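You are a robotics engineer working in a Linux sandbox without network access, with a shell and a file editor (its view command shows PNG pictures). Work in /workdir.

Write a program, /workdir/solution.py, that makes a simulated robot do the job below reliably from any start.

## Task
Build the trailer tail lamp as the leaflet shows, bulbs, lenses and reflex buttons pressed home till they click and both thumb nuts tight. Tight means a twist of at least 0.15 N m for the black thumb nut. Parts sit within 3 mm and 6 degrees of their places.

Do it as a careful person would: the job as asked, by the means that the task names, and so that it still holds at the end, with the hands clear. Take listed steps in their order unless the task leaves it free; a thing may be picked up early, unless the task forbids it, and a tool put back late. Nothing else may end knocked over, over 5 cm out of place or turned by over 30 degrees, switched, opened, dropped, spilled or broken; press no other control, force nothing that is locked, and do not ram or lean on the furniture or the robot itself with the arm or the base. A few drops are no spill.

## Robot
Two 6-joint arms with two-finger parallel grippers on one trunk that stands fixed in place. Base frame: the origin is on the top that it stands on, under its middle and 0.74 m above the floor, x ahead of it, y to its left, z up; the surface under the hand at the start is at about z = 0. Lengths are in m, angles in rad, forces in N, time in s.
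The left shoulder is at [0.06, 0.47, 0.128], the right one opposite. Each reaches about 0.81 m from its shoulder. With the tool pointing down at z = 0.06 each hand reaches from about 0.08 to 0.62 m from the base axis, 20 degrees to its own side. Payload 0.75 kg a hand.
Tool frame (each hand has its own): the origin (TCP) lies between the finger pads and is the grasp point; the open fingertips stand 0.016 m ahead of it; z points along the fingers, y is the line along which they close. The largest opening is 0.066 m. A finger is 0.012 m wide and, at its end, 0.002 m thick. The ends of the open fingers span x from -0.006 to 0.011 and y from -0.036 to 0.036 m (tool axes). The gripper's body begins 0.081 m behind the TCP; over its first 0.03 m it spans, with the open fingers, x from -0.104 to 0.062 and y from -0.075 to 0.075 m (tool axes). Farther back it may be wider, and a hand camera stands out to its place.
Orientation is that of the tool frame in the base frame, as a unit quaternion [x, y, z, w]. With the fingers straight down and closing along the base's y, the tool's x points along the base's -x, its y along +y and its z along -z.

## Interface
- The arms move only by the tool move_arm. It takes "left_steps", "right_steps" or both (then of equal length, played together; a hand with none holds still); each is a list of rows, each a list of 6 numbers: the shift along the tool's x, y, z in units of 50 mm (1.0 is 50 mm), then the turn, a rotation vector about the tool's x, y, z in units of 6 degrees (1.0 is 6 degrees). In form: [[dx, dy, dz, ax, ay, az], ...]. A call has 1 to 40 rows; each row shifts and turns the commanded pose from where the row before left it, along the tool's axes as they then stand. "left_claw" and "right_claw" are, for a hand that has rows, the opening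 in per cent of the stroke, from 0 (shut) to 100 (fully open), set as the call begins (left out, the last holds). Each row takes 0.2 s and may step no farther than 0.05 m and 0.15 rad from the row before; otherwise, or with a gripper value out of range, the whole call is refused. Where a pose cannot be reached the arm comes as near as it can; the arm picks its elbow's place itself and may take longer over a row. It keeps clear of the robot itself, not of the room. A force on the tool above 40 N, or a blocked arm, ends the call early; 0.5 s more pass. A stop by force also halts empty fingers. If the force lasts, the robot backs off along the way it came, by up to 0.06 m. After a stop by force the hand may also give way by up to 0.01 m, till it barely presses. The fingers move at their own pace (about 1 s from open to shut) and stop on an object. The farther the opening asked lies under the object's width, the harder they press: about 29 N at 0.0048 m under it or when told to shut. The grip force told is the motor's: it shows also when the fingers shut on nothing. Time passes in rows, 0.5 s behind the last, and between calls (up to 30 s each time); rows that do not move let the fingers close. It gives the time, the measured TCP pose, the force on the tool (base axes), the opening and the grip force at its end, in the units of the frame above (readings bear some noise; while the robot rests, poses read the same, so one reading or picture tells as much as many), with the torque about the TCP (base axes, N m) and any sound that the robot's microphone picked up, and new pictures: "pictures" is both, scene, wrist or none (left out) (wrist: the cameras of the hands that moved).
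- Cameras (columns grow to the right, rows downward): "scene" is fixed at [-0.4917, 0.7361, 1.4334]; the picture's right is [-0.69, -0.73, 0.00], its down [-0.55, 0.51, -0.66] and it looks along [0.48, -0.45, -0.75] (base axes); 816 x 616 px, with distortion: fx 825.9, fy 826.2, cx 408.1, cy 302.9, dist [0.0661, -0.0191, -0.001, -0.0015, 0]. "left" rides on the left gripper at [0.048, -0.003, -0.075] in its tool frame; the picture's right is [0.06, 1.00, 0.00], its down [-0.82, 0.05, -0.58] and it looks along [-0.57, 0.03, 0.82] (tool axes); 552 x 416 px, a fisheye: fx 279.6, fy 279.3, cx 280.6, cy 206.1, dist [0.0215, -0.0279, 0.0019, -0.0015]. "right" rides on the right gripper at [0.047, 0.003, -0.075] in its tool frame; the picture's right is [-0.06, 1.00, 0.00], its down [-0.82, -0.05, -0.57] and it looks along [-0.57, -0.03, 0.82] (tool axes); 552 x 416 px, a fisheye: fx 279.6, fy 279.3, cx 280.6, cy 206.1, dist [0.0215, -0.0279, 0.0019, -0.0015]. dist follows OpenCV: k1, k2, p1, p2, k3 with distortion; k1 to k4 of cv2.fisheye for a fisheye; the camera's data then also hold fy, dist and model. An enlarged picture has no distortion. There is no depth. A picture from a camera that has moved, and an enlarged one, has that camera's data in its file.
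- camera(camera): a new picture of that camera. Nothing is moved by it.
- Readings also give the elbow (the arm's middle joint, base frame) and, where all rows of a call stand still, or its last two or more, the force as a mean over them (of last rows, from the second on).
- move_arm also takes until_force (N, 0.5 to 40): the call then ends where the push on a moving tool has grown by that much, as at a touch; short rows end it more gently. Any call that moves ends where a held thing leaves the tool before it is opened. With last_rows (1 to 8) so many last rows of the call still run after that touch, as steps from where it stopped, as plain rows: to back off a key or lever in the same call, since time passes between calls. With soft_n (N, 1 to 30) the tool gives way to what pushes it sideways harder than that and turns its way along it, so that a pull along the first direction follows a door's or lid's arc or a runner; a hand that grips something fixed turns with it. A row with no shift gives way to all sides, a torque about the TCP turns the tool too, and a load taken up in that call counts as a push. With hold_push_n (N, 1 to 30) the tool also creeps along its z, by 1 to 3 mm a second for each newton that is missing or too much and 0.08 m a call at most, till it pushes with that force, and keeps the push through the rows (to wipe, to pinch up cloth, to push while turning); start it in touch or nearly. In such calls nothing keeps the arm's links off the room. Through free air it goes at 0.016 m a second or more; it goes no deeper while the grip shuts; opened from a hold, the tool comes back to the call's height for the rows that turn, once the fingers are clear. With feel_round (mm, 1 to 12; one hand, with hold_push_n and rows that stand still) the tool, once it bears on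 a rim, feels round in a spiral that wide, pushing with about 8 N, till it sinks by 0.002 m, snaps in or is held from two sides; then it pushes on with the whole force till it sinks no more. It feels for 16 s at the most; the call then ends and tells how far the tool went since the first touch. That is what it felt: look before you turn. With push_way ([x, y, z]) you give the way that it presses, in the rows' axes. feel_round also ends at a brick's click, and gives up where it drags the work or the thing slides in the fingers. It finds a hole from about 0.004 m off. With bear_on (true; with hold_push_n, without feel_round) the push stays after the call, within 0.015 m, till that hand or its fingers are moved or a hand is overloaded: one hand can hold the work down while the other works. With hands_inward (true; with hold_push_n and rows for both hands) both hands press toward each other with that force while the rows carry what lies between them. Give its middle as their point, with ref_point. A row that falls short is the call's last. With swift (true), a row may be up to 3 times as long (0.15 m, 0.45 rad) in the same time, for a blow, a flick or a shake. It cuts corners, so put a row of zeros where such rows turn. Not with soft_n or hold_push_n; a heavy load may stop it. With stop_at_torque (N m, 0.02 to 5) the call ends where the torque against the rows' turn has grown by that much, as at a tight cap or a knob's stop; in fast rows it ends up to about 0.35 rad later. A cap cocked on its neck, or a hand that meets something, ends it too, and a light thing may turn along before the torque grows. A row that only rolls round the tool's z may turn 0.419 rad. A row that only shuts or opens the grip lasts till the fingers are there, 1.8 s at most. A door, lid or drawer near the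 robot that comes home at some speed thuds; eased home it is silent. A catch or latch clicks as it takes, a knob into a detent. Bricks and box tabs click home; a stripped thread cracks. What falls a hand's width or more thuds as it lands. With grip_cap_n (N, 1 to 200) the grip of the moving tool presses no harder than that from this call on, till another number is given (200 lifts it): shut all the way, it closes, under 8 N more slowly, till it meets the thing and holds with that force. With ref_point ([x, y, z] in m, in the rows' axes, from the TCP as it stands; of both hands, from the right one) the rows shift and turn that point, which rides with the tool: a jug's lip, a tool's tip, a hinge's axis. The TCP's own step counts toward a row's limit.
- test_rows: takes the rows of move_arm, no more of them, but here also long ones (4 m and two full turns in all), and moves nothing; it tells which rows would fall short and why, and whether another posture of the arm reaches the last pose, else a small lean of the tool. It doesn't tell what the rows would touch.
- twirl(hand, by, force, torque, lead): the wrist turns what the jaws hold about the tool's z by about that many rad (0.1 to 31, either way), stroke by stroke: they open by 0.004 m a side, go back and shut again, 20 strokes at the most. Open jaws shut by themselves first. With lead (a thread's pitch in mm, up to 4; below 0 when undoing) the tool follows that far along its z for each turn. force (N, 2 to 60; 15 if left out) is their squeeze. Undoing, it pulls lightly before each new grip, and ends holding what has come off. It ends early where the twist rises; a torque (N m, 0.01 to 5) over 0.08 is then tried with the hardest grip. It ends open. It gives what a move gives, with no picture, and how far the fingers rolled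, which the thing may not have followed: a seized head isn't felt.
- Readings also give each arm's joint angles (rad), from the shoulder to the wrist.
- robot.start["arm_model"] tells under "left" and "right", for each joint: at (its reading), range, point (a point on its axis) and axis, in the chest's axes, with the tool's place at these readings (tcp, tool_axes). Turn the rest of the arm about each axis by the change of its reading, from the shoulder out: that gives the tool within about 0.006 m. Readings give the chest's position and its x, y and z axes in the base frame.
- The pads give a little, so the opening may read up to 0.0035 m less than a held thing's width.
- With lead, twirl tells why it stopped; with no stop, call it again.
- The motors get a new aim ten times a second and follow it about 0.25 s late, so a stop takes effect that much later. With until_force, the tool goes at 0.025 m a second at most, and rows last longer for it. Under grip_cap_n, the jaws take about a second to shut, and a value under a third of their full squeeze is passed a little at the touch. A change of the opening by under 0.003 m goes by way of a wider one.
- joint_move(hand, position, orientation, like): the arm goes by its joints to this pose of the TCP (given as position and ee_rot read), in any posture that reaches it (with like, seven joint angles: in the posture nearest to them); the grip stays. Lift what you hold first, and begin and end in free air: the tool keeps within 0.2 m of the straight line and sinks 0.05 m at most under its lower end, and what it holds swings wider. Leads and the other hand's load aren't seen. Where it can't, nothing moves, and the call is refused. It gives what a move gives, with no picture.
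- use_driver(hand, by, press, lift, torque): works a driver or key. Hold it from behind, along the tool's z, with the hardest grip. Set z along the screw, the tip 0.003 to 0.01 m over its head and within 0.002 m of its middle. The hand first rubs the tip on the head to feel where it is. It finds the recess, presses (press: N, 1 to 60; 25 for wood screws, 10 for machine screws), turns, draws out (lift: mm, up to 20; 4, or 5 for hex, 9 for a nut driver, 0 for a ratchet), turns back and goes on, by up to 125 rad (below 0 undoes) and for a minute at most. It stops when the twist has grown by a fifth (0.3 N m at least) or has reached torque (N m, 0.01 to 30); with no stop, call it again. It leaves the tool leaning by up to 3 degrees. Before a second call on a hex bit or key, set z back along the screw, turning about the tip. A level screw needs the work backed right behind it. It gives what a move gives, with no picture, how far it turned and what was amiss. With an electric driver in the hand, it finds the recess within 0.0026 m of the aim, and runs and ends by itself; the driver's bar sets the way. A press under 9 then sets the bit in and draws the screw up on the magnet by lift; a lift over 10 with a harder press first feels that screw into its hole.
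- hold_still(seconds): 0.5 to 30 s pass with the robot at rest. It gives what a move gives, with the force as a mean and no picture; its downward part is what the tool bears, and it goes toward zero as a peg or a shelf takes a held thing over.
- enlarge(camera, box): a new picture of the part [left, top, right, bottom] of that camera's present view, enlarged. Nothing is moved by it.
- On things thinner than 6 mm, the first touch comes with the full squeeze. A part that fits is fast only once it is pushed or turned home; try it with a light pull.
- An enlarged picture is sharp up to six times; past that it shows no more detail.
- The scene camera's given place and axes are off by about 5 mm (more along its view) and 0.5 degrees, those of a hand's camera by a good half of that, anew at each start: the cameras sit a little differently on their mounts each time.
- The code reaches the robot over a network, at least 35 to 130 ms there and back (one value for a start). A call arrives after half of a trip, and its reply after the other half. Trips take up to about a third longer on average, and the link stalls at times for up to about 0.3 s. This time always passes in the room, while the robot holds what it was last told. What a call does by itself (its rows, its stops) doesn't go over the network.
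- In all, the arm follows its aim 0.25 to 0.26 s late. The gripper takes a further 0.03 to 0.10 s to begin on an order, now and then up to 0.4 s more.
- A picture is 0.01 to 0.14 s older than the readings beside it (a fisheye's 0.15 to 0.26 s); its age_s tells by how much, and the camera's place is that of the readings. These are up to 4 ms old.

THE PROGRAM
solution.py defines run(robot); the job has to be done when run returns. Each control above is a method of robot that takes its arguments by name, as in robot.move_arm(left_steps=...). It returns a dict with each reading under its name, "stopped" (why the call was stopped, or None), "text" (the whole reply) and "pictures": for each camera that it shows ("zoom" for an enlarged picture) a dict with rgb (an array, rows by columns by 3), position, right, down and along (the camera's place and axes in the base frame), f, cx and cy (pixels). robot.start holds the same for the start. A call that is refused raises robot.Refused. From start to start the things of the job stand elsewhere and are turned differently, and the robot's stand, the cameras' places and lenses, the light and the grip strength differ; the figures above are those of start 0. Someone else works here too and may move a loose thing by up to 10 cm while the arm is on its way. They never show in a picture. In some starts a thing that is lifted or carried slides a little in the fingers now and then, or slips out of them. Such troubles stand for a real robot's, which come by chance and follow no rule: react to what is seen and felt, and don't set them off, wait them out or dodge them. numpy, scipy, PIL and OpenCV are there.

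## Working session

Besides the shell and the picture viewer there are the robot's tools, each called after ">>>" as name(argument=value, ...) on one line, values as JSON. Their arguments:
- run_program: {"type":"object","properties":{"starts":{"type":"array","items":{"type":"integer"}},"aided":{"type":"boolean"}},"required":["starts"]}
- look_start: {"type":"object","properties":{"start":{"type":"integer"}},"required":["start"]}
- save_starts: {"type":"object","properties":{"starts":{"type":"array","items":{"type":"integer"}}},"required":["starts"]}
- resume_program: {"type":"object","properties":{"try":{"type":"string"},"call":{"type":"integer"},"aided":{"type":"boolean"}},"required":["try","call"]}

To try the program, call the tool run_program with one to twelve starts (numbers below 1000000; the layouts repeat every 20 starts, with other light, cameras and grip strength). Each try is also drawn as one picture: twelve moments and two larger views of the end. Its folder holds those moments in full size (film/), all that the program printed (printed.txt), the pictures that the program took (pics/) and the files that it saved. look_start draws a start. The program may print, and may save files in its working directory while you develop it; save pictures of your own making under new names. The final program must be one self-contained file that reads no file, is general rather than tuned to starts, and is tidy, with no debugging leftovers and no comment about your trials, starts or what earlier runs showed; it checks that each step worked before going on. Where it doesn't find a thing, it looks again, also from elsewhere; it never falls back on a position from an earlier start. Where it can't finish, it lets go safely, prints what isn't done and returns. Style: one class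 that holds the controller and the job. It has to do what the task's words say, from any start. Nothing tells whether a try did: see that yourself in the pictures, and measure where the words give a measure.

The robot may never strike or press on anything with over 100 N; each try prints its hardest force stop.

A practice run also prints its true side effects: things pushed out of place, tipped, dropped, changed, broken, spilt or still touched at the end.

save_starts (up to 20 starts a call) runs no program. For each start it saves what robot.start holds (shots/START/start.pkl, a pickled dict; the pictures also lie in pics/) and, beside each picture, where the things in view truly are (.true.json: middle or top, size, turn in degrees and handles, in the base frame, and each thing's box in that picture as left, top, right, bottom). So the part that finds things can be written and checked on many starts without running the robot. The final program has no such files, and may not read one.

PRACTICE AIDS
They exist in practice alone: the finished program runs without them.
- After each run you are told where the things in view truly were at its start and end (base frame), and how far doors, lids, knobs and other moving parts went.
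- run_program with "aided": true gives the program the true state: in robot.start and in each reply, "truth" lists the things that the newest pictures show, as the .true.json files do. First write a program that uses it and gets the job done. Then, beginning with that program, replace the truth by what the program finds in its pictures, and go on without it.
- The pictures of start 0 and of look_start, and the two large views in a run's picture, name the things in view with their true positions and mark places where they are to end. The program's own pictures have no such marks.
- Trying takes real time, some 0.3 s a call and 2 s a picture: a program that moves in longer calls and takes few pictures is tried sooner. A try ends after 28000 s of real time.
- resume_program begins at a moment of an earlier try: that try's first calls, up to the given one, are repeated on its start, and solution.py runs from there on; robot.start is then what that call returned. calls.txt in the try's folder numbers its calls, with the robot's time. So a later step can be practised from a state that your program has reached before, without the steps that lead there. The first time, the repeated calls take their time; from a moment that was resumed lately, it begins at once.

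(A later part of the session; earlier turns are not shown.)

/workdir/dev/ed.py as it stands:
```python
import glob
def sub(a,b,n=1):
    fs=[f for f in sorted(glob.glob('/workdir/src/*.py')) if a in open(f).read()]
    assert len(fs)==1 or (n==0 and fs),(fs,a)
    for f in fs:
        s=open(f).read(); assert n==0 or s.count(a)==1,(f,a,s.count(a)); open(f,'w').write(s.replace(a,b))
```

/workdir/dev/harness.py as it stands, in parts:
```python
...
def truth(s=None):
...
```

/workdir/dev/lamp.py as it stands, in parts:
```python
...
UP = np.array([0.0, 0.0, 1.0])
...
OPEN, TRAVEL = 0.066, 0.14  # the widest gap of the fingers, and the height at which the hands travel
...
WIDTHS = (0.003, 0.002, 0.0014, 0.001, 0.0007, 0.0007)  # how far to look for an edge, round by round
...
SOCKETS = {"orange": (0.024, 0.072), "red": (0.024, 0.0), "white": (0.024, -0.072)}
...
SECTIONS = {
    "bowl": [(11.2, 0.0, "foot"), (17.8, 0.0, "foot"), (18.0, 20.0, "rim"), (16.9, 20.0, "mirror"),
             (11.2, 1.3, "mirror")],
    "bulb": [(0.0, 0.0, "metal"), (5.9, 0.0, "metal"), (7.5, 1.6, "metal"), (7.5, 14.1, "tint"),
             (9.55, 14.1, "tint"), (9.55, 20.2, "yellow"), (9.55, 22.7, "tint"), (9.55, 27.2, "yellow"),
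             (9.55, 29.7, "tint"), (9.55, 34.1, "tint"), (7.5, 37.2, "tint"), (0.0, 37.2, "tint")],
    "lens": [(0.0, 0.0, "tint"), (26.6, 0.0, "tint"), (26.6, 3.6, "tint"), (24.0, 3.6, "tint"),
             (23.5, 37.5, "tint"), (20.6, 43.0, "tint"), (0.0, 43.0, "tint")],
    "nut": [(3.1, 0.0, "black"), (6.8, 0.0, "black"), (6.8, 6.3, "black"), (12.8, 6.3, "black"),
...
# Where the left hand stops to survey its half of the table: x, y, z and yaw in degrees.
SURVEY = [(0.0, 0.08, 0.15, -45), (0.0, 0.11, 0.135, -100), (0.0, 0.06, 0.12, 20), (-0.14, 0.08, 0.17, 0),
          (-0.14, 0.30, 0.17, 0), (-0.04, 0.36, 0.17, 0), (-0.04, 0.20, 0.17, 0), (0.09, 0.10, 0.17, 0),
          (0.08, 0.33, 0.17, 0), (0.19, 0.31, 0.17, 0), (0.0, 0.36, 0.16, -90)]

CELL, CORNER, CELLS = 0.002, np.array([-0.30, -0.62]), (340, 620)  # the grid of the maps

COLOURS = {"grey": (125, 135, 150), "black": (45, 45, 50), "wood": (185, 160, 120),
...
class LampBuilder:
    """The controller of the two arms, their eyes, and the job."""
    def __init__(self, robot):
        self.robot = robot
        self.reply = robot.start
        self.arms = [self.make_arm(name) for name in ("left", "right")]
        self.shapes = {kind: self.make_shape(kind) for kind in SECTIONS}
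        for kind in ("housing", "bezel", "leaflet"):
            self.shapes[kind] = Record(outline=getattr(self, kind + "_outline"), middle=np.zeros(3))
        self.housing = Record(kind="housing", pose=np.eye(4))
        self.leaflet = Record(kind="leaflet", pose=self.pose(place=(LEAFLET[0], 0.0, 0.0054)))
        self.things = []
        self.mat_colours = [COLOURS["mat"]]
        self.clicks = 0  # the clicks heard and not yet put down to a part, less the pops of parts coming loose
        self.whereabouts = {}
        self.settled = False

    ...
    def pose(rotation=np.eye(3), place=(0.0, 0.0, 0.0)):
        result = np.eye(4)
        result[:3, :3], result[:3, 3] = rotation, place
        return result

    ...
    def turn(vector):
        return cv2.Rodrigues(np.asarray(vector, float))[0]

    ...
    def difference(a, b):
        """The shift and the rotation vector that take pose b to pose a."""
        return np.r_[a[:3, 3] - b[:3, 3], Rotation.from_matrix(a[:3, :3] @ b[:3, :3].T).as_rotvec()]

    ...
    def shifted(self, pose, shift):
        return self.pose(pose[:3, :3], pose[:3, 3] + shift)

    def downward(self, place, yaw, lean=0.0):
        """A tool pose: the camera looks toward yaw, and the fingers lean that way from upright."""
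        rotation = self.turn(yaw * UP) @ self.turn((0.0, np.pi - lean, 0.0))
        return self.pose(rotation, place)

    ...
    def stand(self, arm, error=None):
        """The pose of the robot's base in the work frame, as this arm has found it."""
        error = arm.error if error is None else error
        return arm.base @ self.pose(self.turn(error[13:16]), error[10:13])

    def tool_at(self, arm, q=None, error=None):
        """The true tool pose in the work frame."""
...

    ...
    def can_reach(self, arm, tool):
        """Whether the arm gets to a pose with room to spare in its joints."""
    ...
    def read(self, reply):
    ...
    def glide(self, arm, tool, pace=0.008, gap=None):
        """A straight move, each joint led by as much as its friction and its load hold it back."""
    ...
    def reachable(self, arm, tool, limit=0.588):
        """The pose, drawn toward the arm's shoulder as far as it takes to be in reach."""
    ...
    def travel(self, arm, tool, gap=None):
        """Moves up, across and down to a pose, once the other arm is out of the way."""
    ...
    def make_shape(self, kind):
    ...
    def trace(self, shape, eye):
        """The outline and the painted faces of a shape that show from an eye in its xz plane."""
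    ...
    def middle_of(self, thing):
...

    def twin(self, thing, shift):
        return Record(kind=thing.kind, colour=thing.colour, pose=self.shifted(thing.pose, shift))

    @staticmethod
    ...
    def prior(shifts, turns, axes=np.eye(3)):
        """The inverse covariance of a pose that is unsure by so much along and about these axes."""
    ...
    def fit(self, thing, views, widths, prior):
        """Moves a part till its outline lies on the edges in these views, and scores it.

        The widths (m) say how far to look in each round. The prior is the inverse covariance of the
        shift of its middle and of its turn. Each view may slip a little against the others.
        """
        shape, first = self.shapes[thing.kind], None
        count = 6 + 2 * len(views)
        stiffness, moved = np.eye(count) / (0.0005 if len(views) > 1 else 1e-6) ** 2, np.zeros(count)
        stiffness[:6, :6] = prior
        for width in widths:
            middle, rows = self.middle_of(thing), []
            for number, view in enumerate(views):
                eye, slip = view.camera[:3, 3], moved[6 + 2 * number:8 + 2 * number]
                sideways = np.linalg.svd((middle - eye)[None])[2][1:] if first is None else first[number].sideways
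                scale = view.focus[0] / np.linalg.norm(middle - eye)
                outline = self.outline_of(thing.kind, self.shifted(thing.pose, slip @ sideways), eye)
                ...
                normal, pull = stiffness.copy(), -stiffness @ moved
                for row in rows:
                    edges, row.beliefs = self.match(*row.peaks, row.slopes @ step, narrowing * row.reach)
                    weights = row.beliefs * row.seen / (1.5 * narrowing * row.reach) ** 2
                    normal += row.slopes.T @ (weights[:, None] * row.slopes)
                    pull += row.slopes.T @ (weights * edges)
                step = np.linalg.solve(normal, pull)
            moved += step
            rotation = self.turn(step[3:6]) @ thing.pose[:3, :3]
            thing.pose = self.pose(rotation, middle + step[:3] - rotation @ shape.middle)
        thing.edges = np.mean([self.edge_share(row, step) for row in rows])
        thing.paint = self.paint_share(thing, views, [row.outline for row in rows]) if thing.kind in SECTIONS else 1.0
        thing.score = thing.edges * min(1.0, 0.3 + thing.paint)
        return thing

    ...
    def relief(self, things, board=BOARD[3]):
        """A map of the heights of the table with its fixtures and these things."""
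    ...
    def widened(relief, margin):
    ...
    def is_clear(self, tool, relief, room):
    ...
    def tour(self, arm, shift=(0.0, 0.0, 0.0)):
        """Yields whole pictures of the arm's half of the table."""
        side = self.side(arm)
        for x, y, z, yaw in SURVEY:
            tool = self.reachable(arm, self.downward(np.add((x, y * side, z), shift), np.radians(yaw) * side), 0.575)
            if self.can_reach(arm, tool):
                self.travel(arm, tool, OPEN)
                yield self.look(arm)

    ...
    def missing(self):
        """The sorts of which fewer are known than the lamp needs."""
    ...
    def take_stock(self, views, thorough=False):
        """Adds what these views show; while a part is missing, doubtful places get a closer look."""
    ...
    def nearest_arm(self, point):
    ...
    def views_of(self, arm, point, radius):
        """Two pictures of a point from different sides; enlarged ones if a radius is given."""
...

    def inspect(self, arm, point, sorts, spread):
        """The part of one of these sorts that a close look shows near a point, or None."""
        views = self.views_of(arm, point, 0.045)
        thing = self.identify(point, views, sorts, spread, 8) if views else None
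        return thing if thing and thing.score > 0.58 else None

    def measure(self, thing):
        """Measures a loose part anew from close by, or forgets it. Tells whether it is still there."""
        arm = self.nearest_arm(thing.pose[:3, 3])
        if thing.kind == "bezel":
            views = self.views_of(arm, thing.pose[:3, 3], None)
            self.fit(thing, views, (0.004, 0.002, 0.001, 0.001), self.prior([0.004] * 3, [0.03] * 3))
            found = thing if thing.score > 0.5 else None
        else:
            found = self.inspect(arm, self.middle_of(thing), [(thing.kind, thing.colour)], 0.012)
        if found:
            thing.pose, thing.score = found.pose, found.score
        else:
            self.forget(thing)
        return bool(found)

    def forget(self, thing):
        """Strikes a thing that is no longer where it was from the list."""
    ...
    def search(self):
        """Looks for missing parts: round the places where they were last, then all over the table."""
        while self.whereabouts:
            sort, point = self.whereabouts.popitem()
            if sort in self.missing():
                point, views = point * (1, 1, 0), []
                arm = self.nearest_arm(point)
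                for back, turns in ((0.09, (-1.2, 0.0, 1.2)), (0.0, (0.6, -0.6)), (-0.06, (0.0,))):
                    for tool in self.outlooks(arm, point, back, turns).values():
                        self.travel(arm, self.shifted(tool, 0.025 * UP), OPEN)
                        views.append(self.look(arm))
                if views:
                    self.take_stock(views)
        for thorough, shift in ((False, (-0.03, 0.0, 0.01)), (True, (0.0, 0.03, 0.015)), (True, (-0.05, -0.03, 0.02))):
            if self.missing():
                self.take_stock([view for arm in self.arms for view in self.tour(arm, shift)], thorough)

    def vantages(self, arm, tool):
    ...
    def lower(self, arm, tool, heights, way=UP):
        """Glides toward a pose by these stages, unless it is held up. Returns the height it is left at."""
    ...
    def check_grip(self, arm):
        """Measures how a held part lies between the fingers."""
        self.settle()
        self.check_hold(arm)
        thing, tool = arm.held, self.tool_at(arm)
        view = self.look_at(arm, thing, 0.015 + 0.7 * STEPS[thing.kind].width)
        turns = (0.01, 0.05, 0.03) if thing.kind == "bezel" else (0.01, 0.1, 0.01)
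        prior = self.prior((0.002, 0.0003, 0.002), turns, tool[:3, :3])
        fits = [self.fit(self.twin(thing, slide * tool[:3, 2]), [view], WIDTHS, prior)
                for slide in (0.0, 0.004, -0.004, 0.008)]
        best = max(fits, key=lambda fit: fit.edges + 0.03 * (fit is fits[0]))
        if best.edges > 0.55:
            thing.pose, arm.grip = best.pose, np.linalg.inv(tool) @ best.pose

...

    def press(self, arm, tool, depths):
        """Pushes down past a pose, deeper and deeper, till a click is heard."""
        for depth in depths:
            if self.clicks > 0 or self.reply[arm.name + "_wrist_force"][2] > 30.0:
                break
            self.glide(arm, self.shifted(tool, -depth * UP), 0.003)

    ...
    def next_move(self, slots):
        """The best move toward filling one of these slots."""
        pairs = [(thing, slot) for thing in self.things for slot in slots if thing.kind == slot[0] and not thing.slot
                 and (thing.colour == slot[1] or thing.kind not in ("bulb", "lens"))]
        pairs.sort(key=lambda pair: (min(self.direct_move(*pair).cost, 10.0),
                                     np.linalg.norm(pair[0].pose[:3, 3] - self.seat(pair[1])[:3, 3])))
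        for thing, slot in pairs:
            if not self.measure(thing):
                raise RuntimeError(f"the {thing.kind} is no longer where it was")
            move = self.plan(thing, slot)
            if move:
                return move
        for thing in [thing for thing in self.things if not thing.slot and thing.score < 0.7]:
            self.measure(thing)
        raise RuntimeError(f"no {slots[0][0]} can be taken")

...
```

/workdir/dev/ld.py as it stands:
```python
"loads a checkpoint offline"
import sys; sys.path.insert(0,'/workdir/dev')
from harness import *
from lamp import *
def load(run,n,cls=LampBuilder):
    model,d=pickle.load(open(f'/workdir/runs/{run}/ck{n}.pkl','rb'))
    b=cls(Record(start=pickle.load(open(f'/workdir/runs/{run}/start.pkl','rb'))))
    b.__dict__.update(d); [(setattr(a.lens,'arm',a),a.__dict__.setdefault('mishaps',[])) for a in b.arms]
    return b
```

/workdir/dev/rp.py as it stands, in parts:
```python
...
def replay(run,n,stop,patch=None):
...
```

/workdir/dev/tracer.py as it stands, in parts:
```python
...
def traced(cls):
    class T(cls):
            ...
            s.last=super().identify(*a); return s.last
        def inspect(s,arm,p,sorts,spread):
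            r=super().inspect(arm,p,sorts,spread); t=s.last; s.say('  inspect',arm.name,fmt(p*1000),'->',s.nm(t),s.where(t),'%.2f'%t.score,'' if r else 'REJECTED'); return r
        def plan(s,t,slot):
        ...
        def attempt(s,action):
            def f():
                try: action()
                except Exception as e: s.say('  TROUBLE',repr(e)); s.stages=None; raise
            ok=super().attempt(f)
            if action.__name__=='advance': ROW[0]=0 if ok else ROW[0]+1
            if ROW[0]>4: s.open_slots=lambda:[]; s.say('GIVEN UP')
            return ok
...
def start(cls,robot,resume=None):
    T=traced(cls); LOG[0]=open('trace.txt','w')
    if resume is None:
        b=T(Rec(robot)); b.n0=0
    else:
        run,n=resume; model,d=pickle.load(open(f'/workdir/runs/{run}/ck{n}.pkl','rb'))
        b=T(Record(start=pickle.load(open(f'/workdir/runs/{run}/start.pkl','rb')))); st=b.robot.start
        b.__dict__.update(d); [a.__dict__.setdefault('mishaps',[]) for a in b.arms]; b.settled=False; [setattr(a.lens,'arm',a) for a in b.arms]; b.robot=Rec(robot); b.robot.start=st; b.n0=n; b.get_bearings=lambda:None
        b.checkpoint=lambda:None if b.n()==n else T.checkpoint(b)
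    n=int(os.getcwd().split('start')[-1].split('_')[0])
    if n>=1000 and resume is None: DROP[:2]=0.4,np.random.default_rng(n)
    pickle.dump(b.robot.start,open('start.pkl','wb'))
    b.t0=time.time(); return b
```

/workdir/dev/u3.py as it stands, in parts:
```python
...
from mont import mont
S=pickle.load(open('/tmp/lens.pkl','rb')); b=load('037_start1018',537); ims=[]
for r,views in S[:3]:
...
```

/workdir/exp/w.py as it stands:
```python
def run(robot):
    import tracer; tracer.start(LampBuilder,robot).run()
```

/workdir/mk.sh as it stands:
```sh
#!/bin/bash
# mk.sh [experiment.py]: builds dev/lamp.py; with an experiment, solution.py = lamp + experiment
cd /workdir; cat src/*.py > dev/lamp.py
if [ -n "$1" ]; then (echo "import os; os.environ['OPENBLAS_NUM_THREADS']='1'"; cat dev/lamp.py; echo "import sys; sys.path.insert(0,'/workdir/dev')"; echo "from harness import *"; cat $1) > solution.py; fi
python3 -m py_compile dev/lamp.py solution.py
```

View /workdir/pics/m.png

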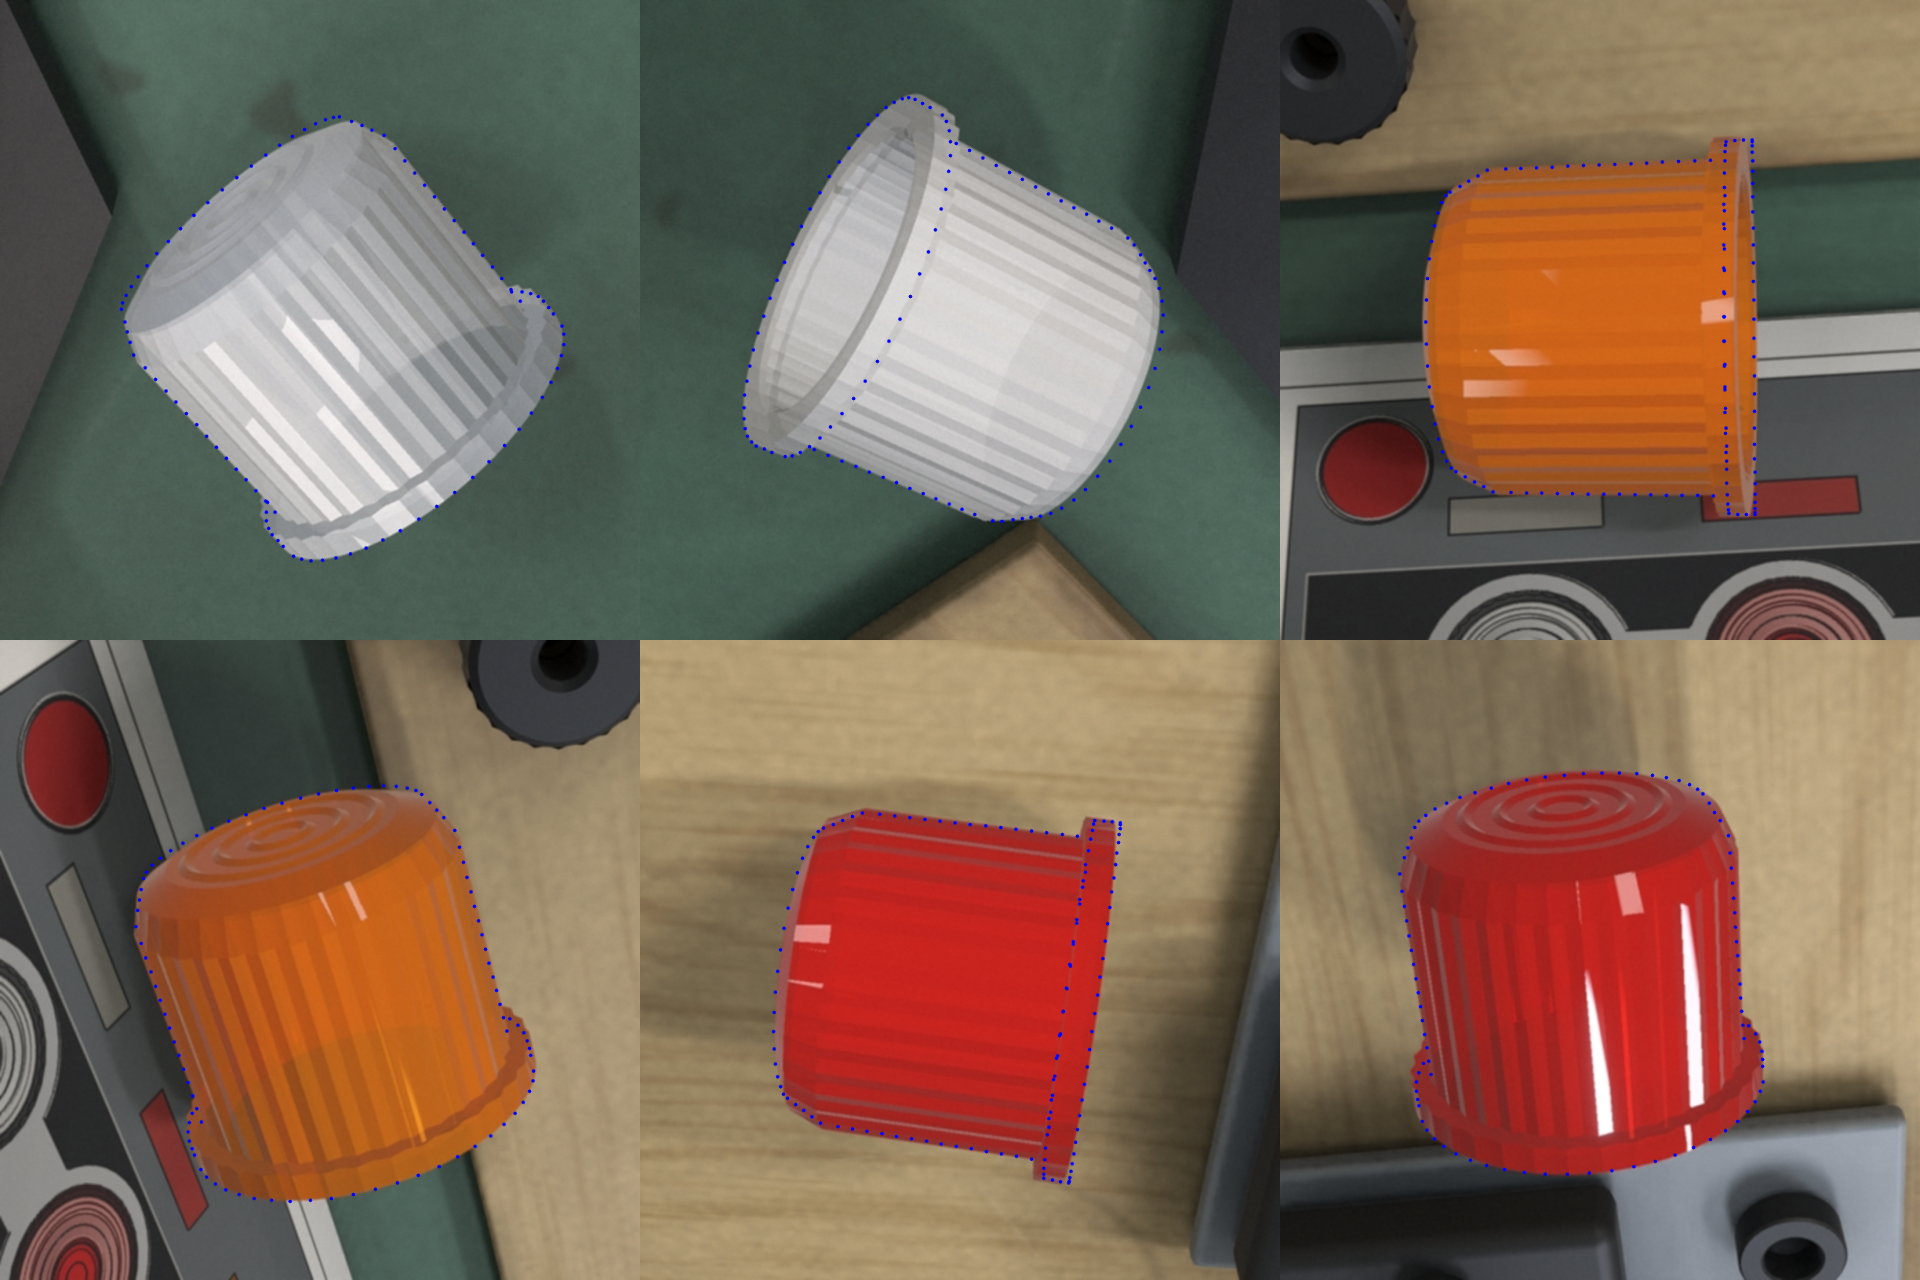

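```bash
cd /workdir/dev; cat > u2.py <<'E'
from rp import *
import cv2,re,glob
S=pickle.load(open('/tmp/lens.pkl','rb'))
def patch(T):
    class P(T):
        def identify(s,p,views,sorts,spread,count):
            r=super().identify(p,views,sorts,spread,count)
            if count==8 and r.kind=='lens' and r.score>0.45: S.append((r,views))
            return r
    return P
for run in ('037_start1005','037_start1007','037_start1017','037_start1014'):
    L=open(f'../runs/{run}/trace.txt').read().split('\n')
    for a,c in zip(L,L[1:]):
        if "== advance ('lens'" in a and 'inspect' in c and int(c.split()[0])-int(a.split()[0])<12:
            try: replay(run,int(a.split()[0]),int(c.split()[0])+1,patch)
            except Exception as e: print('x',e)
for r,views in S:
    for v in views: v.arm=None; v.inside=None
pickle.dump(S,open('/tmp/lens2.pkl','wb')); print(len(S))
E
timeout 500 python3 u2.py | grep -E "inspect|^x|^[0-9]+$"
```

```text
643   inspect right [-35.9 -244.6 29.1] -> lens/red [-36.3 -245.4 32.1] t0 0.82 
679   inspect right [-65.8 -334.8 29.4] -> lens/white [-66.6 -334.4 32.8] t0 0.80 
753   inspect right [-109.8 -229.9 29.3] -> lens/orange [-110.1 -230.4 31.9] t0 0.82 
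604   inspect right [-43.6 -349.9 27.9] -> lens/red [-44.5 -350.0 31.9] t0 0.82 
678   inspect right [-137.4 -190.5 29.1] -> lens/white [-138.1 -190.4 31.9] t0 0.76 
752   inspect right [82.1 -373.5 32.1] -> lens/orange [82.5 -372.9 32.3] t0 0.80 
370   inspect right [57.4 -310.9 29.5] -> lens/red [56.4 -310.9 32.4] t0 0.83 
417   inspect right [-91.7 -307.6 29.7] -> lens/white [-92.4 -307.3 32.7] t0 0.81 
491   inspect right [-7.1 -445.4 23.3] -> lens/orange [-8.0 -445.8 24.2] t0 0.87 
436   inspect right [103.5 -344.2 30.7] -> lens/white [102.6 -344.0 32.8] t0 0.74 
471   inspect right [14.4 -413.6 28.6] -> lens/red [13.6 -414.0 29.7] t14 0.77 
506   inspect right [-52.1 -307.1 30.2] -> lens/orange [-52.4 -307.2 32.2] t0 0.82 
17
```

```bash
cd /workdir/dev; cat > u3.py <<'E'
from ld import *
import lamp,copy
np.set_printoptions(precision=2,suppress=True,linewidth=200)
S=pickle.load(open('/tmp/lens2.pkl','rb')); b=load('037_start1018',537)
S=S[:5]+S[5::3]
def sec(p): return [(0.,0.,'tint'),(p[0],0.,'tint'),(p[0],p[1],'tint'),(p[2],p[1],'tint'),(p[3],p[4],'tint'),(p[5],p[6],'tint'),(p[7],p[8],'tint'),(0.,p[9],'tint')]
def ev(p,v=False):
    lamp.SECTIONS['lens']=sec(p); b.shapes['lens']=b.make_shape('lens'); out=[]; z=[]
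    for r,views in S:
        t=b.fit(b.twin(r,0),views,(0.0014,0.001,0.0007),b.prior((0.008,0.008,0.003),[0.25]*3)); out.append(t.edges); z.append(t.pose[2,3]*1000)
    if v: print(np.array(out),np.array(z))
    return 0.5*np.mean(out[:3])+0.5*np.mean(out[3:])
p=np.array([26.6,3.6,24,23.5,37.5,20.6,43,11,43.01,43.02]); print(ev(p,1))
p=np.array([26.6,4.5,24.2,23.7,36.5,20.6,41.8,11,43.5,44.]); best=ev(p,1); print(best)
t0=time.time()
for step in (0.6,0.4,0.25):
    for i in range(9):
        for s in (1,-1):
            ok=False
            while time.time()-t0<480:
                q=p.copy(); q[i]+=s*step; e=ev(q)
                if e<=best: break
                p,best,ok=q,e,True
            if ok: break
    print(p,best,time.time()-t0,flush=True)
ev(p,1)
E
python3 u3.py
```

```text
[0.52 0.46 0.6  0.87 0.79 0.81 0.82 0.83 0.73] [28.56 33.2  38.48  2.37 10.82 10.52 10.36 10.82 11.31]
0.6653739821870683
[0.76 0.74 0.59 0.78 0.7  0.73 0.74 0.74 0.68] [28.95 34.63 39.19  2.94 11.71 11.14 11.02 11.54 12.24]
0.7111114435686425
[26.6  4.5 23.6 23.7 34.7 21.2 41.2 11.  43.5 44. ] 0.770128124482274 2.2803356647491455
[26.2  4.5 23.6 23.7 35.1 21.2 41.2 11.8 43.9 44. ] 0.7815146693591619 4.333525657653809
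[26.2   4.5  23.6  23.45 35.85 21.2  40.95 11.8  43.65 44.  ] 0.7946761795380646 6.854220390319824
[0.83 0.74 0.62 0.92 0.84 0.86 0.88 0.87 0.79] [31.71 36.95 41.56  5.2  13.67 13.35 13.21 13.69 14.17]
```

```bash
cd /workdir/dev; python3 - <<'E'
from harness import *
for t in truth(5):
    print({k:(np.round(v,4).tolist() if not isinstance(v,(str,dict,list)) else v) for k,v in t.items() if k in('name','size','foot_top_z','centre')})
E
cat > u3.py <<'E'
from ld import *
import lamp,copy
np.set_printoptions(precision=2,suppress=True,linewidth=200)
S=pickle.load(open('/tmp/lens2.pkl','rb')); b=load('037_start1018',537)
S=S[:14]+S[16:]
Z=np.array([0 if r.pose[2,3]<0.005 else 9 for r,v in S[3:]])
def sec(p): return [(0.,0.,'tint'),(p[0],0.,'tint'),(p[0],p[1],'tint'),(p[2],p[1],'tint'),(p[3],p[4],'tint'),(p[5],p[6],'tint'),(p[7],p[8],'tint'),(0.,p[9],'tint')]
def ev(p,v=False):
    lamp.SECTIONS['lens']=sec(p); b.shapes['lens']=b.make_shape('lens'); out=[]; z=[]
    for r,views in S:
        t=b.fit(b.twin(r,0),views,(0.0014,0.001,0.0007,0.0007),b.prior((0.008,0.008,0.003),[0.25]*3)); out.append(t.edges); z.append(t.pose[2,3]*1000)
    if v: print(np.array(out),np.array(z[3:])-Z)
    return 0.5*np.mean(out[:3])+0.5*np.mean(out[3:])-0.02*np.mean(np.array(z[3:])-Z)**2
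p=np.array([26.6,3.6,24,23.5,37.5,20.6,43,11,43.01,43.02]); print(ev(p,1))
for k in (1.02,1.03,1.04):
  p=np.array([26.2,4.5,23.6,23.45,35.85,21.2,40.95,11.8,43.65,44/k])*k; p[8]=43.6; best=ev(p,1); print(best)
  for step in (0.5,0.3,0.15):
    for i in range(9):
        for s in (1,-1):
            ok=False
            while 1:
                q=p.copy(); q[i]+=s*step; e=ev(q)
                if e<=best: break
                p,best,ok=q,e,True
            if ok: break
  print(p,best,flush=True)
  ev(p,1)
E
python3 u3.py
```

```text
{'name': 'silver reflector bowl', 'centre': [0.346, 0.296, 0.019], 'size': [0.036, 0.036, 0.02], 'foot_top_z': [0.009, 0.029]}
{'name': 'silver reflector bowl', 'centre': [0.151, 0.272, 0.019], 'size': [0.036, 0.036, 0.02], 'foot_top_z': [0.009, 0.029]}
{'name': 'silver reflector bowl', 'centre': [0.43, 0.196, 0.019], 'size': [0.036, 0.036, 0.02], 'foot_top_z': [0.009, 0.029]}
{'name': 'lamp bezel', 'centre': [0.175, 0.015, 0.023], 'size': [0.266, 0.06, 0.004], 'foot_top_z': [0.021, 0.025]}
{'name': 'orange bulb', 'centre': [0.277, 0.253, 0.028], 'size': [0.019, 0.019, 0.037], 'foot_top_z': [0.009, 0.046]}
{'name': 'amber lens', 'centre': [0.19, -0.215, 0.031], 'size': [0.054, 0.054, 0.043], 'foot_top_z': [0.009, 0.052]}
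{'name': 'red bulb', 'centre': [0.145, 0.212, 0.028], 'size': [0.019, 0.019, 0.037], 'foot_top_z': [0.009, 0.046]}
{'name': 'red lens', 'centre': [0.264, -0.23, 0.031], 'size': [0.054, 0.054, 0.043], 'foot_top_z': [0.009, 0.052]}
{'name': 'white bulb', 'centre': [0.365, 0.41, 0.028], 'size': [0.019, 0.019, 0.037], 'foot_top_z': [0.009, 0.046]}
{'name': 'frosted white lens', 'centre': [0.234, -0.319, 0.031], 'size': [0.054, 0.054, 0.043], 'foot_top_z': [0.009, 0.052]}
{'name': 'black thumb nut', 'centre': [0.098, -0.078, 0.009], 'size': [0.025, 0.025, 0.016], 'foot_top_z': [-0.002, 0.021]}
{'name': 'red reflex button', 'centre': [0.255, 0.371, 0.019], 'size': [0.034, 0.034, 0.019], 'foot_top_z': [0.009, 0.028]}
{'name': 'black thumb nut', 'centre': [0.427, -0.102, 0.017], 'size': [0.025, 0.025, 0.016], 'foot_top_z': [0.009, 0.025]}
{'name': 'red reflex button', 'centre': [0.423, 0.424, 0.01], 'size': [0.034, 0.034, 0.019], 'foot_top_z': [-0.003, 0.023]}
{'name': 'tail lamp housing', 'centre': [0.3, 0.015, 0.032], 'size': [0.28, 0.124, 0.046], 'foot_top_z': [0.009, 0.055]}
{'name': 'tail lamp job board', 'centre': [0.275, 0.015, 0.011], 'size': [0.8, 0.33, 0.021], 'foot_top_z': [0.0, 0.021]}
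[0.52 0.47 0.61 0.87 0.78 0.81 0.8  0.81 0.82 0.77 0.8  0.83 0.8  0.86 0.81] [2.38 1.84 1.54 2.29 1.31 1.34 1.42 1.78 1.83 2.22 2.75 1.61]
0.6028388045583057
[0.75 0.78 0.79 0.91 0.83 0.86 0.86 0.85 0.83 0.82 0.84 0.87 0.85 0.9  0.84] [ 0.74  0.45 -0.02  0.9  -0.14 -0.03 -0.02  0.49  0.41  0.78  1.16  0.21]
0.8113914265722427
[26.72  4.59 24.07 23.92 36.57 21.77 41.77 12.44 44.1  44.  ] 0.8222841011115173
[0.75 0.78 0.82 0.92 0.84 0.87 0.87 0.85 0.85 0.83 0.84 0.88 0.85 0.91 0.85] [ 0.5   0.15 -0.29  0.58 -0.44 -0.33 -0.3   0.21  0.13  0.47  0.91 -0.09]
[0.74 0.78 0.77 0.9  0.83 0.87 0.86 0.85 0.85 0.82 0.85 0.87 0.85 0.9  0.85] [-1.5  -1.66 -2.17 -1.3  -2.29 -2.07 -2.13 -1.55 -1.76 -1.38 -1.08 -1.9 ]
0.7513139396665385
[26.99  4.63 24.16 24.15 35.13 21.34 42.18 12.75 44.6  44.  ] 0.803015111823858
[0.72 0.75 0.82 0.9  0.83 0.84 0.85 0.81 0.83 0.79 0.82 0.87 0.85 0.89 0.83] [-0.01 -0.29 -0.73  0.08 -0.79 -0.62 -0.78 -0.18 -0.28  0.01  0.37 -0.45]
[0.72 0.77 0.76 0.9  0.84 0.87 0.86 0.85 0.86 0.81 0.86 0.88 0.85 0.9  0.85] [-3.72 -3.84 -4.4  -3.48 -4.42 -4.14 -4.28 -3.6  -3.92 -3.55 -3.35 -4.06]
0.5023445039807451
[26.9   4.58 24.19 23.89 36.58 21.7  41.64 12.57 44.05 44.  ] 0.830013836457978
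[0.8  0.77 0.8  0.92 0.85 0.88 0.87 0.86 0.85 0.82 0.86 0.88 0.87 0.91 0.86] [ 0.3   0.05 -0.42  0.41 -0.52 -0.39 -0.4   0.12  0.04  0.35  0.65 -0.21]
```

```bash
cd /workdir; PYTHONPATH=dev python3 - <<'E'
from ed import sub
sub('''    "lens": [(0.0, 0.0, "tint"), (26.6, 0.0, "tint"), (26.6, 3.6, "tint"), (24.0, 3.6, "tint"),
             (23.5, 37.5, "tint"), (20.6, 43.0, "tint"), (0.0, 43.0, "tint")],''',
'''    "lens": [(0.0, 0.0, "tint"), (26.9, 0.0, "tint"), (26.9, 4.6, "tint"), (24.2, 4.6, "tint"),
             (23.9, 36.6, "tint"), (21.7, 41.6, "tint"), (12.6, 43.8, "tint"), (0.0, 43.9, "tint")],''')
sub('''SURVEY = [(0.0, 0.08, 0.15, -45), (0.0, 0.11, 0.135, -100), (0.0, 0.06, 0.12, 20), (-0.14, 0.08, 0.17, 0),
          (-0.14, 0.30, 0.17, 0), (-0.04, 0.36, 0.17, 0), (-0.04, 0.20, 0.17, 0), (0.09, 0.10, 0.17, 0),
          (0.08, 0.33, 0.17, 0), (0.19, 0.31, 0.17, 0), (0.0, 0.36, 0.16, -90)]''',
'''SURVEY = [(0.0, 0.08, 0.15, -45), (0.0, 0.11, 0.135, -100), (0.0, 0.06, 0.12, 20), (-0.14, 0.08, 0.17, 0),
          (-0.16, 0.17, 0.17, -110), (-0.14, 0.30, 0.17, 0), (-0.04, 0.36, 0.17, 0), (-0.04, 0.20, 0.17, 0),
          (0.09, 0.10, 0.17, 0), (0.08, 0.33, 0.17, 0), (0.19, 0.31, 0.17, 0), (0.0, 0.36, 0.16, -90)]''')
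sub('''            if self.can_reach(arm, tool):
                self.travel(arm, tool, OPEN)''','''            if self.can_reach(arm, tool) and self.is_clear(tool, relief, 0.0):
                self.travel(arm, tool, OPEN)''')
sub('''        side = self.side(arm)
        for x, y, z, yaw in SURVEY:''','''        side, relief = self.side(arm), self.widened(self.relief([]), 0.004)
        for x, y, z, yaw in SURVEY:''')
sub('''        for thorough, shift in ((False, (-0.03, 0.0, 0.01)), (True, (0.0, 0.03, 0.015)), (True, (-0.05, -0.03, 0.02))):
            if self.missing():
                self.take_stock([view for arm in self.arms for view in self.tour(arm, shift)], thorough)
''','''        for thorough in (False, True, True):
            if self.missing() and self.detours:
                shift = self.detours.pop(0)
                self.take_stock([view for arm in self.arms for view in self.tour(arm, shift)], thorough)
''')
sub('''        self.whereabouts = {}
''','''        self.whereabouts = {}  # where each sort of part that is lost was last
        self.detours = list(DETOURS)
''')
sub('''
CELL, CORNER, CELLS''','''# By how much that round is shifted each time that it is made again in search of a part.
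DETOURS = [(-0.03, 0.0, 0.01), (0.0, 0.03, 0.015), (-0.05, -0.03, 0.02), (-0.02, -0.02, 0.005),
           (-0.06, 0.02, 0.01), (0.01, -0.03, 0.0)]

CELL, CORNER, CELLS''')
sub('''    def inspect(self, arm, point, sorts, spread):
        """The part of one of these sorts that a close look shows near a point, or None."""
        views = self.views_of(arm, point, 0.045)
        thing = self.identify(point, views, sorts, spread, 8) if views else None
        return thing if thing and thing.score > 0.58 else None
''','''    def inspect(self, arm, point, sorts, spread, expected=None):
        """The part of one of these sorts that a close look shows near a point, or None."""
        views = self.views_of(arm, point, 0.045)
        if not views:
            return expected
        thing = self.identify(point, views, sorts, spread, 8)
        confirmed = expected and np.abs(thing.pose - expected.pose)[:3, 2:].dot((0.02, 1.0)).max() < 0.005
        return thing if max(thing.score, (thing.score + expected.score) / 2 if confirmed else 0.0) > 0.58 else None
''')
sub('''[(thing.kind, thing.colour)], 0.012)''','''[(thing.kind, thing.colour)], 0.012, thing)''')
sub('''        best = max(fits, key=lambda fit: fit.edges + 0.03 * (fit is fits[0]))
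        if best.edges > 0.55:
''','''        if max(fit.edges for fit in fits) < 0.55:
            angles = np.arange(-0.3, 0.31, 0.04) if thing.kind == "bezel" else (-0.5, -0.25, 0.25, 0.5)
            fits += [self.fit(self.twin(thing, 0.0, angle * axis), [view], WIDTHS, prior)
                     for angle in angles for axis in (tool[:3, 1], thing.pose[:3, 2])]
        best = max(fits, key=lambda fit: fit.edges + 0.03 * (fit is fits[0]))
        if best.edges > 0.55:
''')
sub('''    def twin(self, thing, shift):
        return Record(kind=thing.kind, colour=thing.colour, pose=self.shifted(thing.pose, shift))
''','''    def twin(self, thing, shift, spin=(0.0, 0.0, 0.0)):
        """A copy of a thing, shifted, and turned about its middle."""
        rotation = self.turn(spin) @ thing.pose[:3, :3]
        place = self.middle_of(thing) + shift - rotation @ self.shapes[thing.kind].middle
        return Record(kind=thing.kind, colour=thing.colour, pose=self.pose(rotation, place))
''')
sub('''            rotation = self.turn(step[3:6]) @ thing.pose[:3, :3]
            thing.pose = self.pose(rotation, middle + step[:3] - rotation @ shape.middle)
''','''            thing.pose = self.twin(thing, step[:3], step[3:6]).pose
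''')
sub('''        shape, first = self.shapes[thing.kind], None
        count = 6 + 2 * len(views)
''','''        count, first = 6 + 2 * len(views), None
''')
sub('''    def press(self, arm, tool, depths):''','''    def drag_bezel(self, bezel):
        """Draws a fallen bezel clear of the lenses, with the shut fingers in its middle hole."""
        arm, (x, y, z) = self.nearest_arm(bezel.pose[:3, 3]), bezel.pose[:3, 3]
        start, end = (self.downward((at, y, z + 0.0165), -self.side(arm) * np.pi / 2)
                      for at in (x, -0.087 if x < SOCKETS["red"][0] else 0.13))
        self.travel(arm, self.shifted(start, 0.07 * UP), 0.0)
        if self.lower(arm, start, (0.04, 0.02, 0.008, 0.0)) < 0.004:
            self.glide(arm, end, 0.004)
        self.glide(arm, self.shifted(self.tool_at(arm), 0.04 * UP))
        self.forget(bezel)

    def press(self, arm, tool, depths):''')
sub('''            if move:
                return move
''','''            if move:
                return move
            if thing.kind == "bezel":
                self.drag_bezel(thing)
''')
E
sed -i 's/def inspect(s,arm,p,sorts,spread):/def inspect(s,arm,p,*a):/; s/r=super().inspect(arm,p,sorts,spread);/r=super().inspect(arm,p,*a);/' dev/tracer.py
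sed -i "s/\[a.__dict__.setdefault('mishaps',\[\]) for a in b.arms\];/[a.__dict__.setdefault('mishaps',[]) for a in b.arms]; b.detours=list(cls.run.__globals__['DETOURS']);/" dev/tracer.py
sed -i "s/if ROW\[0\]>4: s.open_slots=lambda:\[\]; s.say('GIVEN UP')/if ROW[0]>4: s.say('GIVEN UP'); s.advance=lambda:None/" dev/tracer.py
./mk.sh exp/w.py; cd dev; cat > u4.py <<'E'
from rp import *
import lamp
# new check_grip on the recorded call
def patch(T):
    class P(T):
        twin=lamp.LampBuilder.twin
        def check_grip(s,arm):
            g=arm.grip; t0=time.time(); lamp.LampBuilder.check_grip(s,arm); print('grip',np.degrees(s.difference(arm.grip,g)[3:]).round(1),(s.difference(arm.grip,g)[:3]*1000).round(1),[round(f.edges,2) for f in s.fits],time.time()-t0)
    return P
replay('037_start1014',555,597,patch)
E
python3 u4.py | tail -4; cat > u5.py <<'E'
from ld import *
import glob
for run in sorted(glob.glob('../runs/036_*')):
    n=min(int(f.split('ck')[-1][:-4]) for f in glob.glob(run+'/ck*.pkl')); b=load(run.split('/')[-1],n)
    out=[]
    for arm in b.arms:
        side=b.side(arm); relief=b.widened(b.relief([]),0.004); s=''
        for x,y,z,yaw in SURVEY:
            tool=b.reachable(arm,b.downward((x,y*side,z),np.radians(yaw)*side),0.575)
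            s+='.' if b.can_reach(arm,tool) and b.is_clear(tool,relief,0.0) else 'r' if not b.can_reach(arm,tool) else 'c'
        out.append(s)
    print(run,-b.stand(b.arms[0])[:2,3].round(3),out)
E
python3 u5.py
```

```text
555 == advance ('bezel', 'middle') t=777 real 7528
575   TROUBLE ValueError("invalid literal for int() with base 10: '/workdir/dev'")
../runs/036_start61 [ 0.4  -0.09] ['............', '............']
../runs/036_start62 [ 0.35 -0.04] ['............', '............']
../runs/036_start63 [0.36 0.01] ['............', '............']
../runs/036_start64 [ 0.36 -0.03] ['............', '............']
../runs/036_start66 [0.29 0.01] ['............', '............']
../runs/036_start68 [ 0.37 -0.03] ['............', '............']
../runs/036_start70 [ 0.39 -0.09] ['............', '............']
../runs/036_start72 [ 0.4  -0.09] ['............', '............']
../runs/036_start73 [0.3  0.01] ['............', '............']
../runs/036_start75 [ 0.36 -0.03] ['............', '............']
../runs/036_start76 [0.29 0.01] ['............', '............']Traceback (most recent call last):
  File "/workdir/dev/u4.py", line 10, in <module>
    replay('037_start1014',555,597,patch)
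    ~~~~~~^^^^^^^^^^^^^^^^^^^^^^^^^^^^^^^
  File "/workdir/dev/rp.py", line 15, in replay
    try: b.run()
         ~~~~~^^
  File "/workdir/runs/037_start1014/solution.py", line 1776, in run
    troubles += not (self.attempt(self.empty_hands) and self.attempt(self.advance))
                                                        ~~~~~~~~~~~~^^^^^^^^^^^^^^
  File "/workdir/dev/tracer.py", line 91, in attempt
    ok=super().attempt(f)
  File "/workdir/runs/037_start1014/solution.py", line 1764, in attempt
    action()
    ~~~~~~^^
  File "/workdir/dev/tracer.py", line 89, in f
    try: action()
         ~~~~~~^^
  File "/workdir/dev/tracer.py", line 19, in advance
    s.checkpoint(); s.say('== advance',s.open_slots()[0],'t=%.0f'%s.reply['time_s'],'real %.0f'%(time.time()-s.t0)); return super().advance()
                                                                                                                            ~~~~~~~~~~~~~~~^^
  File "/workdir/runs/037_start1014/solution.py", line 1746, in advance
    self.search()
    ~~~~~~~~~~~^^
  File "/workdir/runs/037_start1014/solution.py", line 1434, in search
    self.take_stock(views)
    ~~~~~~~~~~~~~~~^^^^^^^
  File "/workdir/dev/tracer.py", line 28, in take_stock
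    s.say('stock',len(views),'views;',', '.join('%s %s %.2f'%(s.nm(t),s.where(t),t.score) for t in s.things if not any(t is u for u in n)),'; missing',s.missing(),'TRUTH '+s.truths(s.dropped) if getattr(s,'dropped',None) else '')
                                                                                                                                                                            ~~~~~~~~^^^^^^^^^^^
  File "/workdir/dev/tracer.py", line 52, in truths
    H=np.array([t['centre'] for t in truth() if 'housing' in t['name']][0])*[1,1,0]
                                     ~~~~~^^
  File "/workdir/dev/harness.py", line 44, in truth
    if isinstance(s,str): s=int(s.rstrip('/').split('start')[-1].split('_')[0])
                            ~~~^^^^^^^^^^^^^^^^^^^^^^^^^^^^^^^^^^^^^^^^^^^^^^^^
ValueError: invalid literal for int() with base 10: '/workdir/dev'
```

```bash
cd /workdir/dev; sed -i "s/        twin=lamp.LampBuilder.twin/        twin=lamp.LampBuilder.twin\n        def truths(s,k): return ''/" u4.py; python3 u4.py | tail -4; cd ..; cat > exp/r.py <<'E'
def run(robot):
    import tracer; tracer.start(LampBuilder,robot,('036_start62',599)).run()
E
./mk.sh exp/r.py
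```

```text
589   lower 21:(-7.9 0.2 20.0 F3) 8:(-4.7 -0.0 7.8 F3) 0:(-0.2 0.5 0.4 F2)
591   picked, opening 0.0585
594   lamp [0.1 0.0 0.2] yaw -0.05 0.78 from [-0.9 -10.2] calls 3
grip [-0.2 -0.1  4.6] [ 1.3 -0.2  0.2] [np.float64(0.26), np.float64(0.32), np.float64(0.24), np.float64(0.28), np.float64(0.2), np.float64(0.28)] 0.7986471652984619
```

>>> resume_program(try="036_start62", call=599, aided=true)

```text
start 62: the program crashed; ended at 889 s after 50 calls; force stops 0; side effects: tl bezel is still touched; picture: runs/038_start62/film.png
truly, at the start (base frame, m): silver reflector bowl middle [0.222, 0.148, 0.019], turned 153.0 degrees; silver reflector bowl middle [0.381, 0.356, 0.019], turned 176.0 degrees; silver reflector bowl middle [0.454, -0.097, 0.019], turned 79.0 degrees; lamp bezel middle [0.225, -0.035, 0.023], turned -90.0 degrees; orange bulb middle [0.516, 0.359, 0.009], turned 90.0 degrees; amber lens middle [0.351, -0.406, 0.031], turned -90.0 degrees; red bulb middle [0.323, 0.178, 0.028], turned 121.0 degrees; red lens middle [0.358, -0.274, 0.031], turned 91.0 degrees; white bulb middle [0.552, 0.226, 0.019], turned -171.0 degrees; frosted white lens middle [0.459, 0.001, 0.031], turned 2.0 degrees; black thumb nut middle [0.242, -0.216, 0.017], turned -34.0 degrees; red reflex button middle [0.416, 0.176, 0.019], turned 5.0 degrees; black thumb nut middle [0.417, -0.207, 0.017], turned -98.0 degrees; red reflex button middle [0.331, 0.277, 0.019], turned -160.0 degrees; tail lamp housing middle [0.35, -0.035, 0.032], turned -90.0 degrees; tail lamp job board middle [0.325, -0.035, 0.011], turned -90.0 degrees
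truly, at the end (base frame, m): silver reflector bowl middle [0.375, 0.037, 0.043], turned 168.0 degrees; silver reflector bowl middle [0.374, -0.035, 0.043], turned 137.0 degrees; silver reflector bowl middle [0.375, -0.107, 0.043], turned 89.0 degrees; lamp bezel middle [0.373, -0.045, 0.135], turned 90.0 degrees; amber lens middle [0.374, 0.037, 0.055], turned -4.0 degrees; red bulb middle [0.374, -0.035, 0.052], turned 103.0 degrees; red lens middle [0.374, -0.035, 0.055], turned 105.0 degrees; white bulb middle [0.374, -0.107, 0.052], turned 107.0 degrees; frosted white lens middle [0.374, -0.107, 0.055], turned 2.0 degrees; black thumb nut middle [0.242, -0.216, 0.017], turned -34.0 degrees; red reflex button middle [0.416, 0.176, 0.019], turned 5.0 degrees; black thumb nut middle [0.417, -0.207, 0.017], turned -98.0 degrees; red reflex button middle [0.331, 0.277, 0.019], turned -160.0 degrees; tail lamp housing middle [0.35, -0.035, 0.032], turned -90.0 degrees; tail lamp job board middle [0.325, -0.035, 0.011], turned -90.0 degrees; tail lamp leaflet middle [0.606, -0.026, 0.133], turned -90.0 degrees
e: no bezel can be taken.
Traceback (most recent call last):
  File "solution.py", line 1820, in run
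    import tracer; tracer.start(LampBuilder,robot,('036_start62',599)).run()
                   ~~~~~~~~~~~~~~~~~~~~~~~~~~~~~~~~~~~~~~~~~~~~~~~~~~~~~~~^^
  File "solution.py", line 1806, in run
    troubles += not (self.attempt(self.empty_hands) and self.attempt(self.advance))
                                                        ~~~~~~~~~~~~^^^^^^^^^^^^^^
  File "/workdir/dev/tracer.py", line 91, in attempt
    ok=super().attempt(f)
  File "solution.py", line 1794, in attempt
    action()
    ~~~~~~^^
  File "/workdir/dev/tracer.py", line 89, in f
    try: action()
         ~~~~~~^^
  File "/workdir/dev/tracer.py", line 19, in advance
    s.checkpoint(); s.say('== advance',s.open_slots()[0],'t=%.0f'%s.reply['time_s'],'real %.0f'%(time.time()-s.t0)); return super().advance()
                                                                                                                            ~~~~~~~~~~~~~~~^^
  File "solution.py", line 1780, in advance
    action(move)
    ~~~~~~^^^^^^
  File "solution.py", line 1637, in insert
    self.sight_lamp(arm, move.put)
    ~~~~~~~~~~~~~~~^^^^^^^^^^^^^^^
  File "/workdir/dev/tracer.py", line 77, in sight_lamp
    n=s.n(); super().sight_lamp(arm,tool); d=s.difference(s.housing.pose,np.eye(4)); s.say('  lamp',fmt(d[:3]*1000),'yaw %.2f'%np.degrees(d[5]),'%.2f'%s.housing.score,'from',fmt((s.tool_at(arm)-tool)[:2,3]*1000),'calls',s.n()-n)
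             ~~~~~~~~~~~~~~~~~~^^^^^^^^^^
  File "solution.py", line 1487, in sight_lamp
    housing = self.fit(Record(kind="housing", pose=level), [view], reaches,
  File "/workdir/dev/tracer.py", line 72, in fit
    r=super().fit(*a); s.fits=getattr(s,'fits',[])[-5:]+[r]; return r
  File "solution.py", line 899, in fit
    thing.pose = self.twin(thing, step[:3], step[3:6]).pose
                 ~~~~~~~~~^^^^^^^^^^^^^^^^^^^^^^^^^^^^
  File "solution.py", line 840, in twin
    return Record(kind=thing.kind, colour=thing.colour, pose=self.pose(rotation, place))
                                          ^^^^^^^^^^^^
AttributeError: 'types.SimpleNamespace' object has no attribute 'colour'
```

```bash
cd /workdir; cut -c1-200 runs/038_start62/trace.txt; PYTHONPATH=dev python3 - <<'E'
from ed import sub
sub('''        return Record(kind=thing.kind, colour=thing.colour, pose=self.pose(rotation, place))
''','''        return Record(**{**vars(thing), "pose": self.pose(rotation, place)})
''')
sub('''        except (RuntimeError, self.robot.Refused) as trouble:''','''        except (RuntimeError, ValueError, self.robot.Refused) as trouble:''')
E
./mk.sh exp/r.py
```

```text
599 == advance ('bezel', 'middle') t=812 real 0
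605   NO PLAN bezel/None ('bezel', 'middle')
610   lower 40:(0.5 0.3 39.6 F3) 20:(0.4 0.3 20.5 F2) 8:(0.4 0.5 8.5 F3) 0:(0.2 0.3 -2.4 F2)
612   TROUBLE RuntimeError('no bezel can be taken')
612 == advance ('bezel', 'middle') t=832 real 17
630 stock 6 views; bezel/None [-55.8 -13.2 21.8] t15 0.70 ; missing [] 
636   plan bezel/None middle right 10.3 lean 17 roll 29 str 0.493 -> SEAT lean 5 roll -143 str 0.540
639   lower 45:(-13.2 -1.3 46.1 F4) 36:(-10.4 -1.8 35.8 F2)
641   last look [0.6 -0.4 -0.3] 0.61
644   lower 21:(-5.6 -1.3 20.7 F4) 9:(-2.4 -0.6 8.3 F3) 0:(-0.4 0.6 -1.5 F3)
646   picked, opening 0.0586
649   TROUBLE AttributeError("'types.SimpleNamespace' object has no attribute 'colour'")
```

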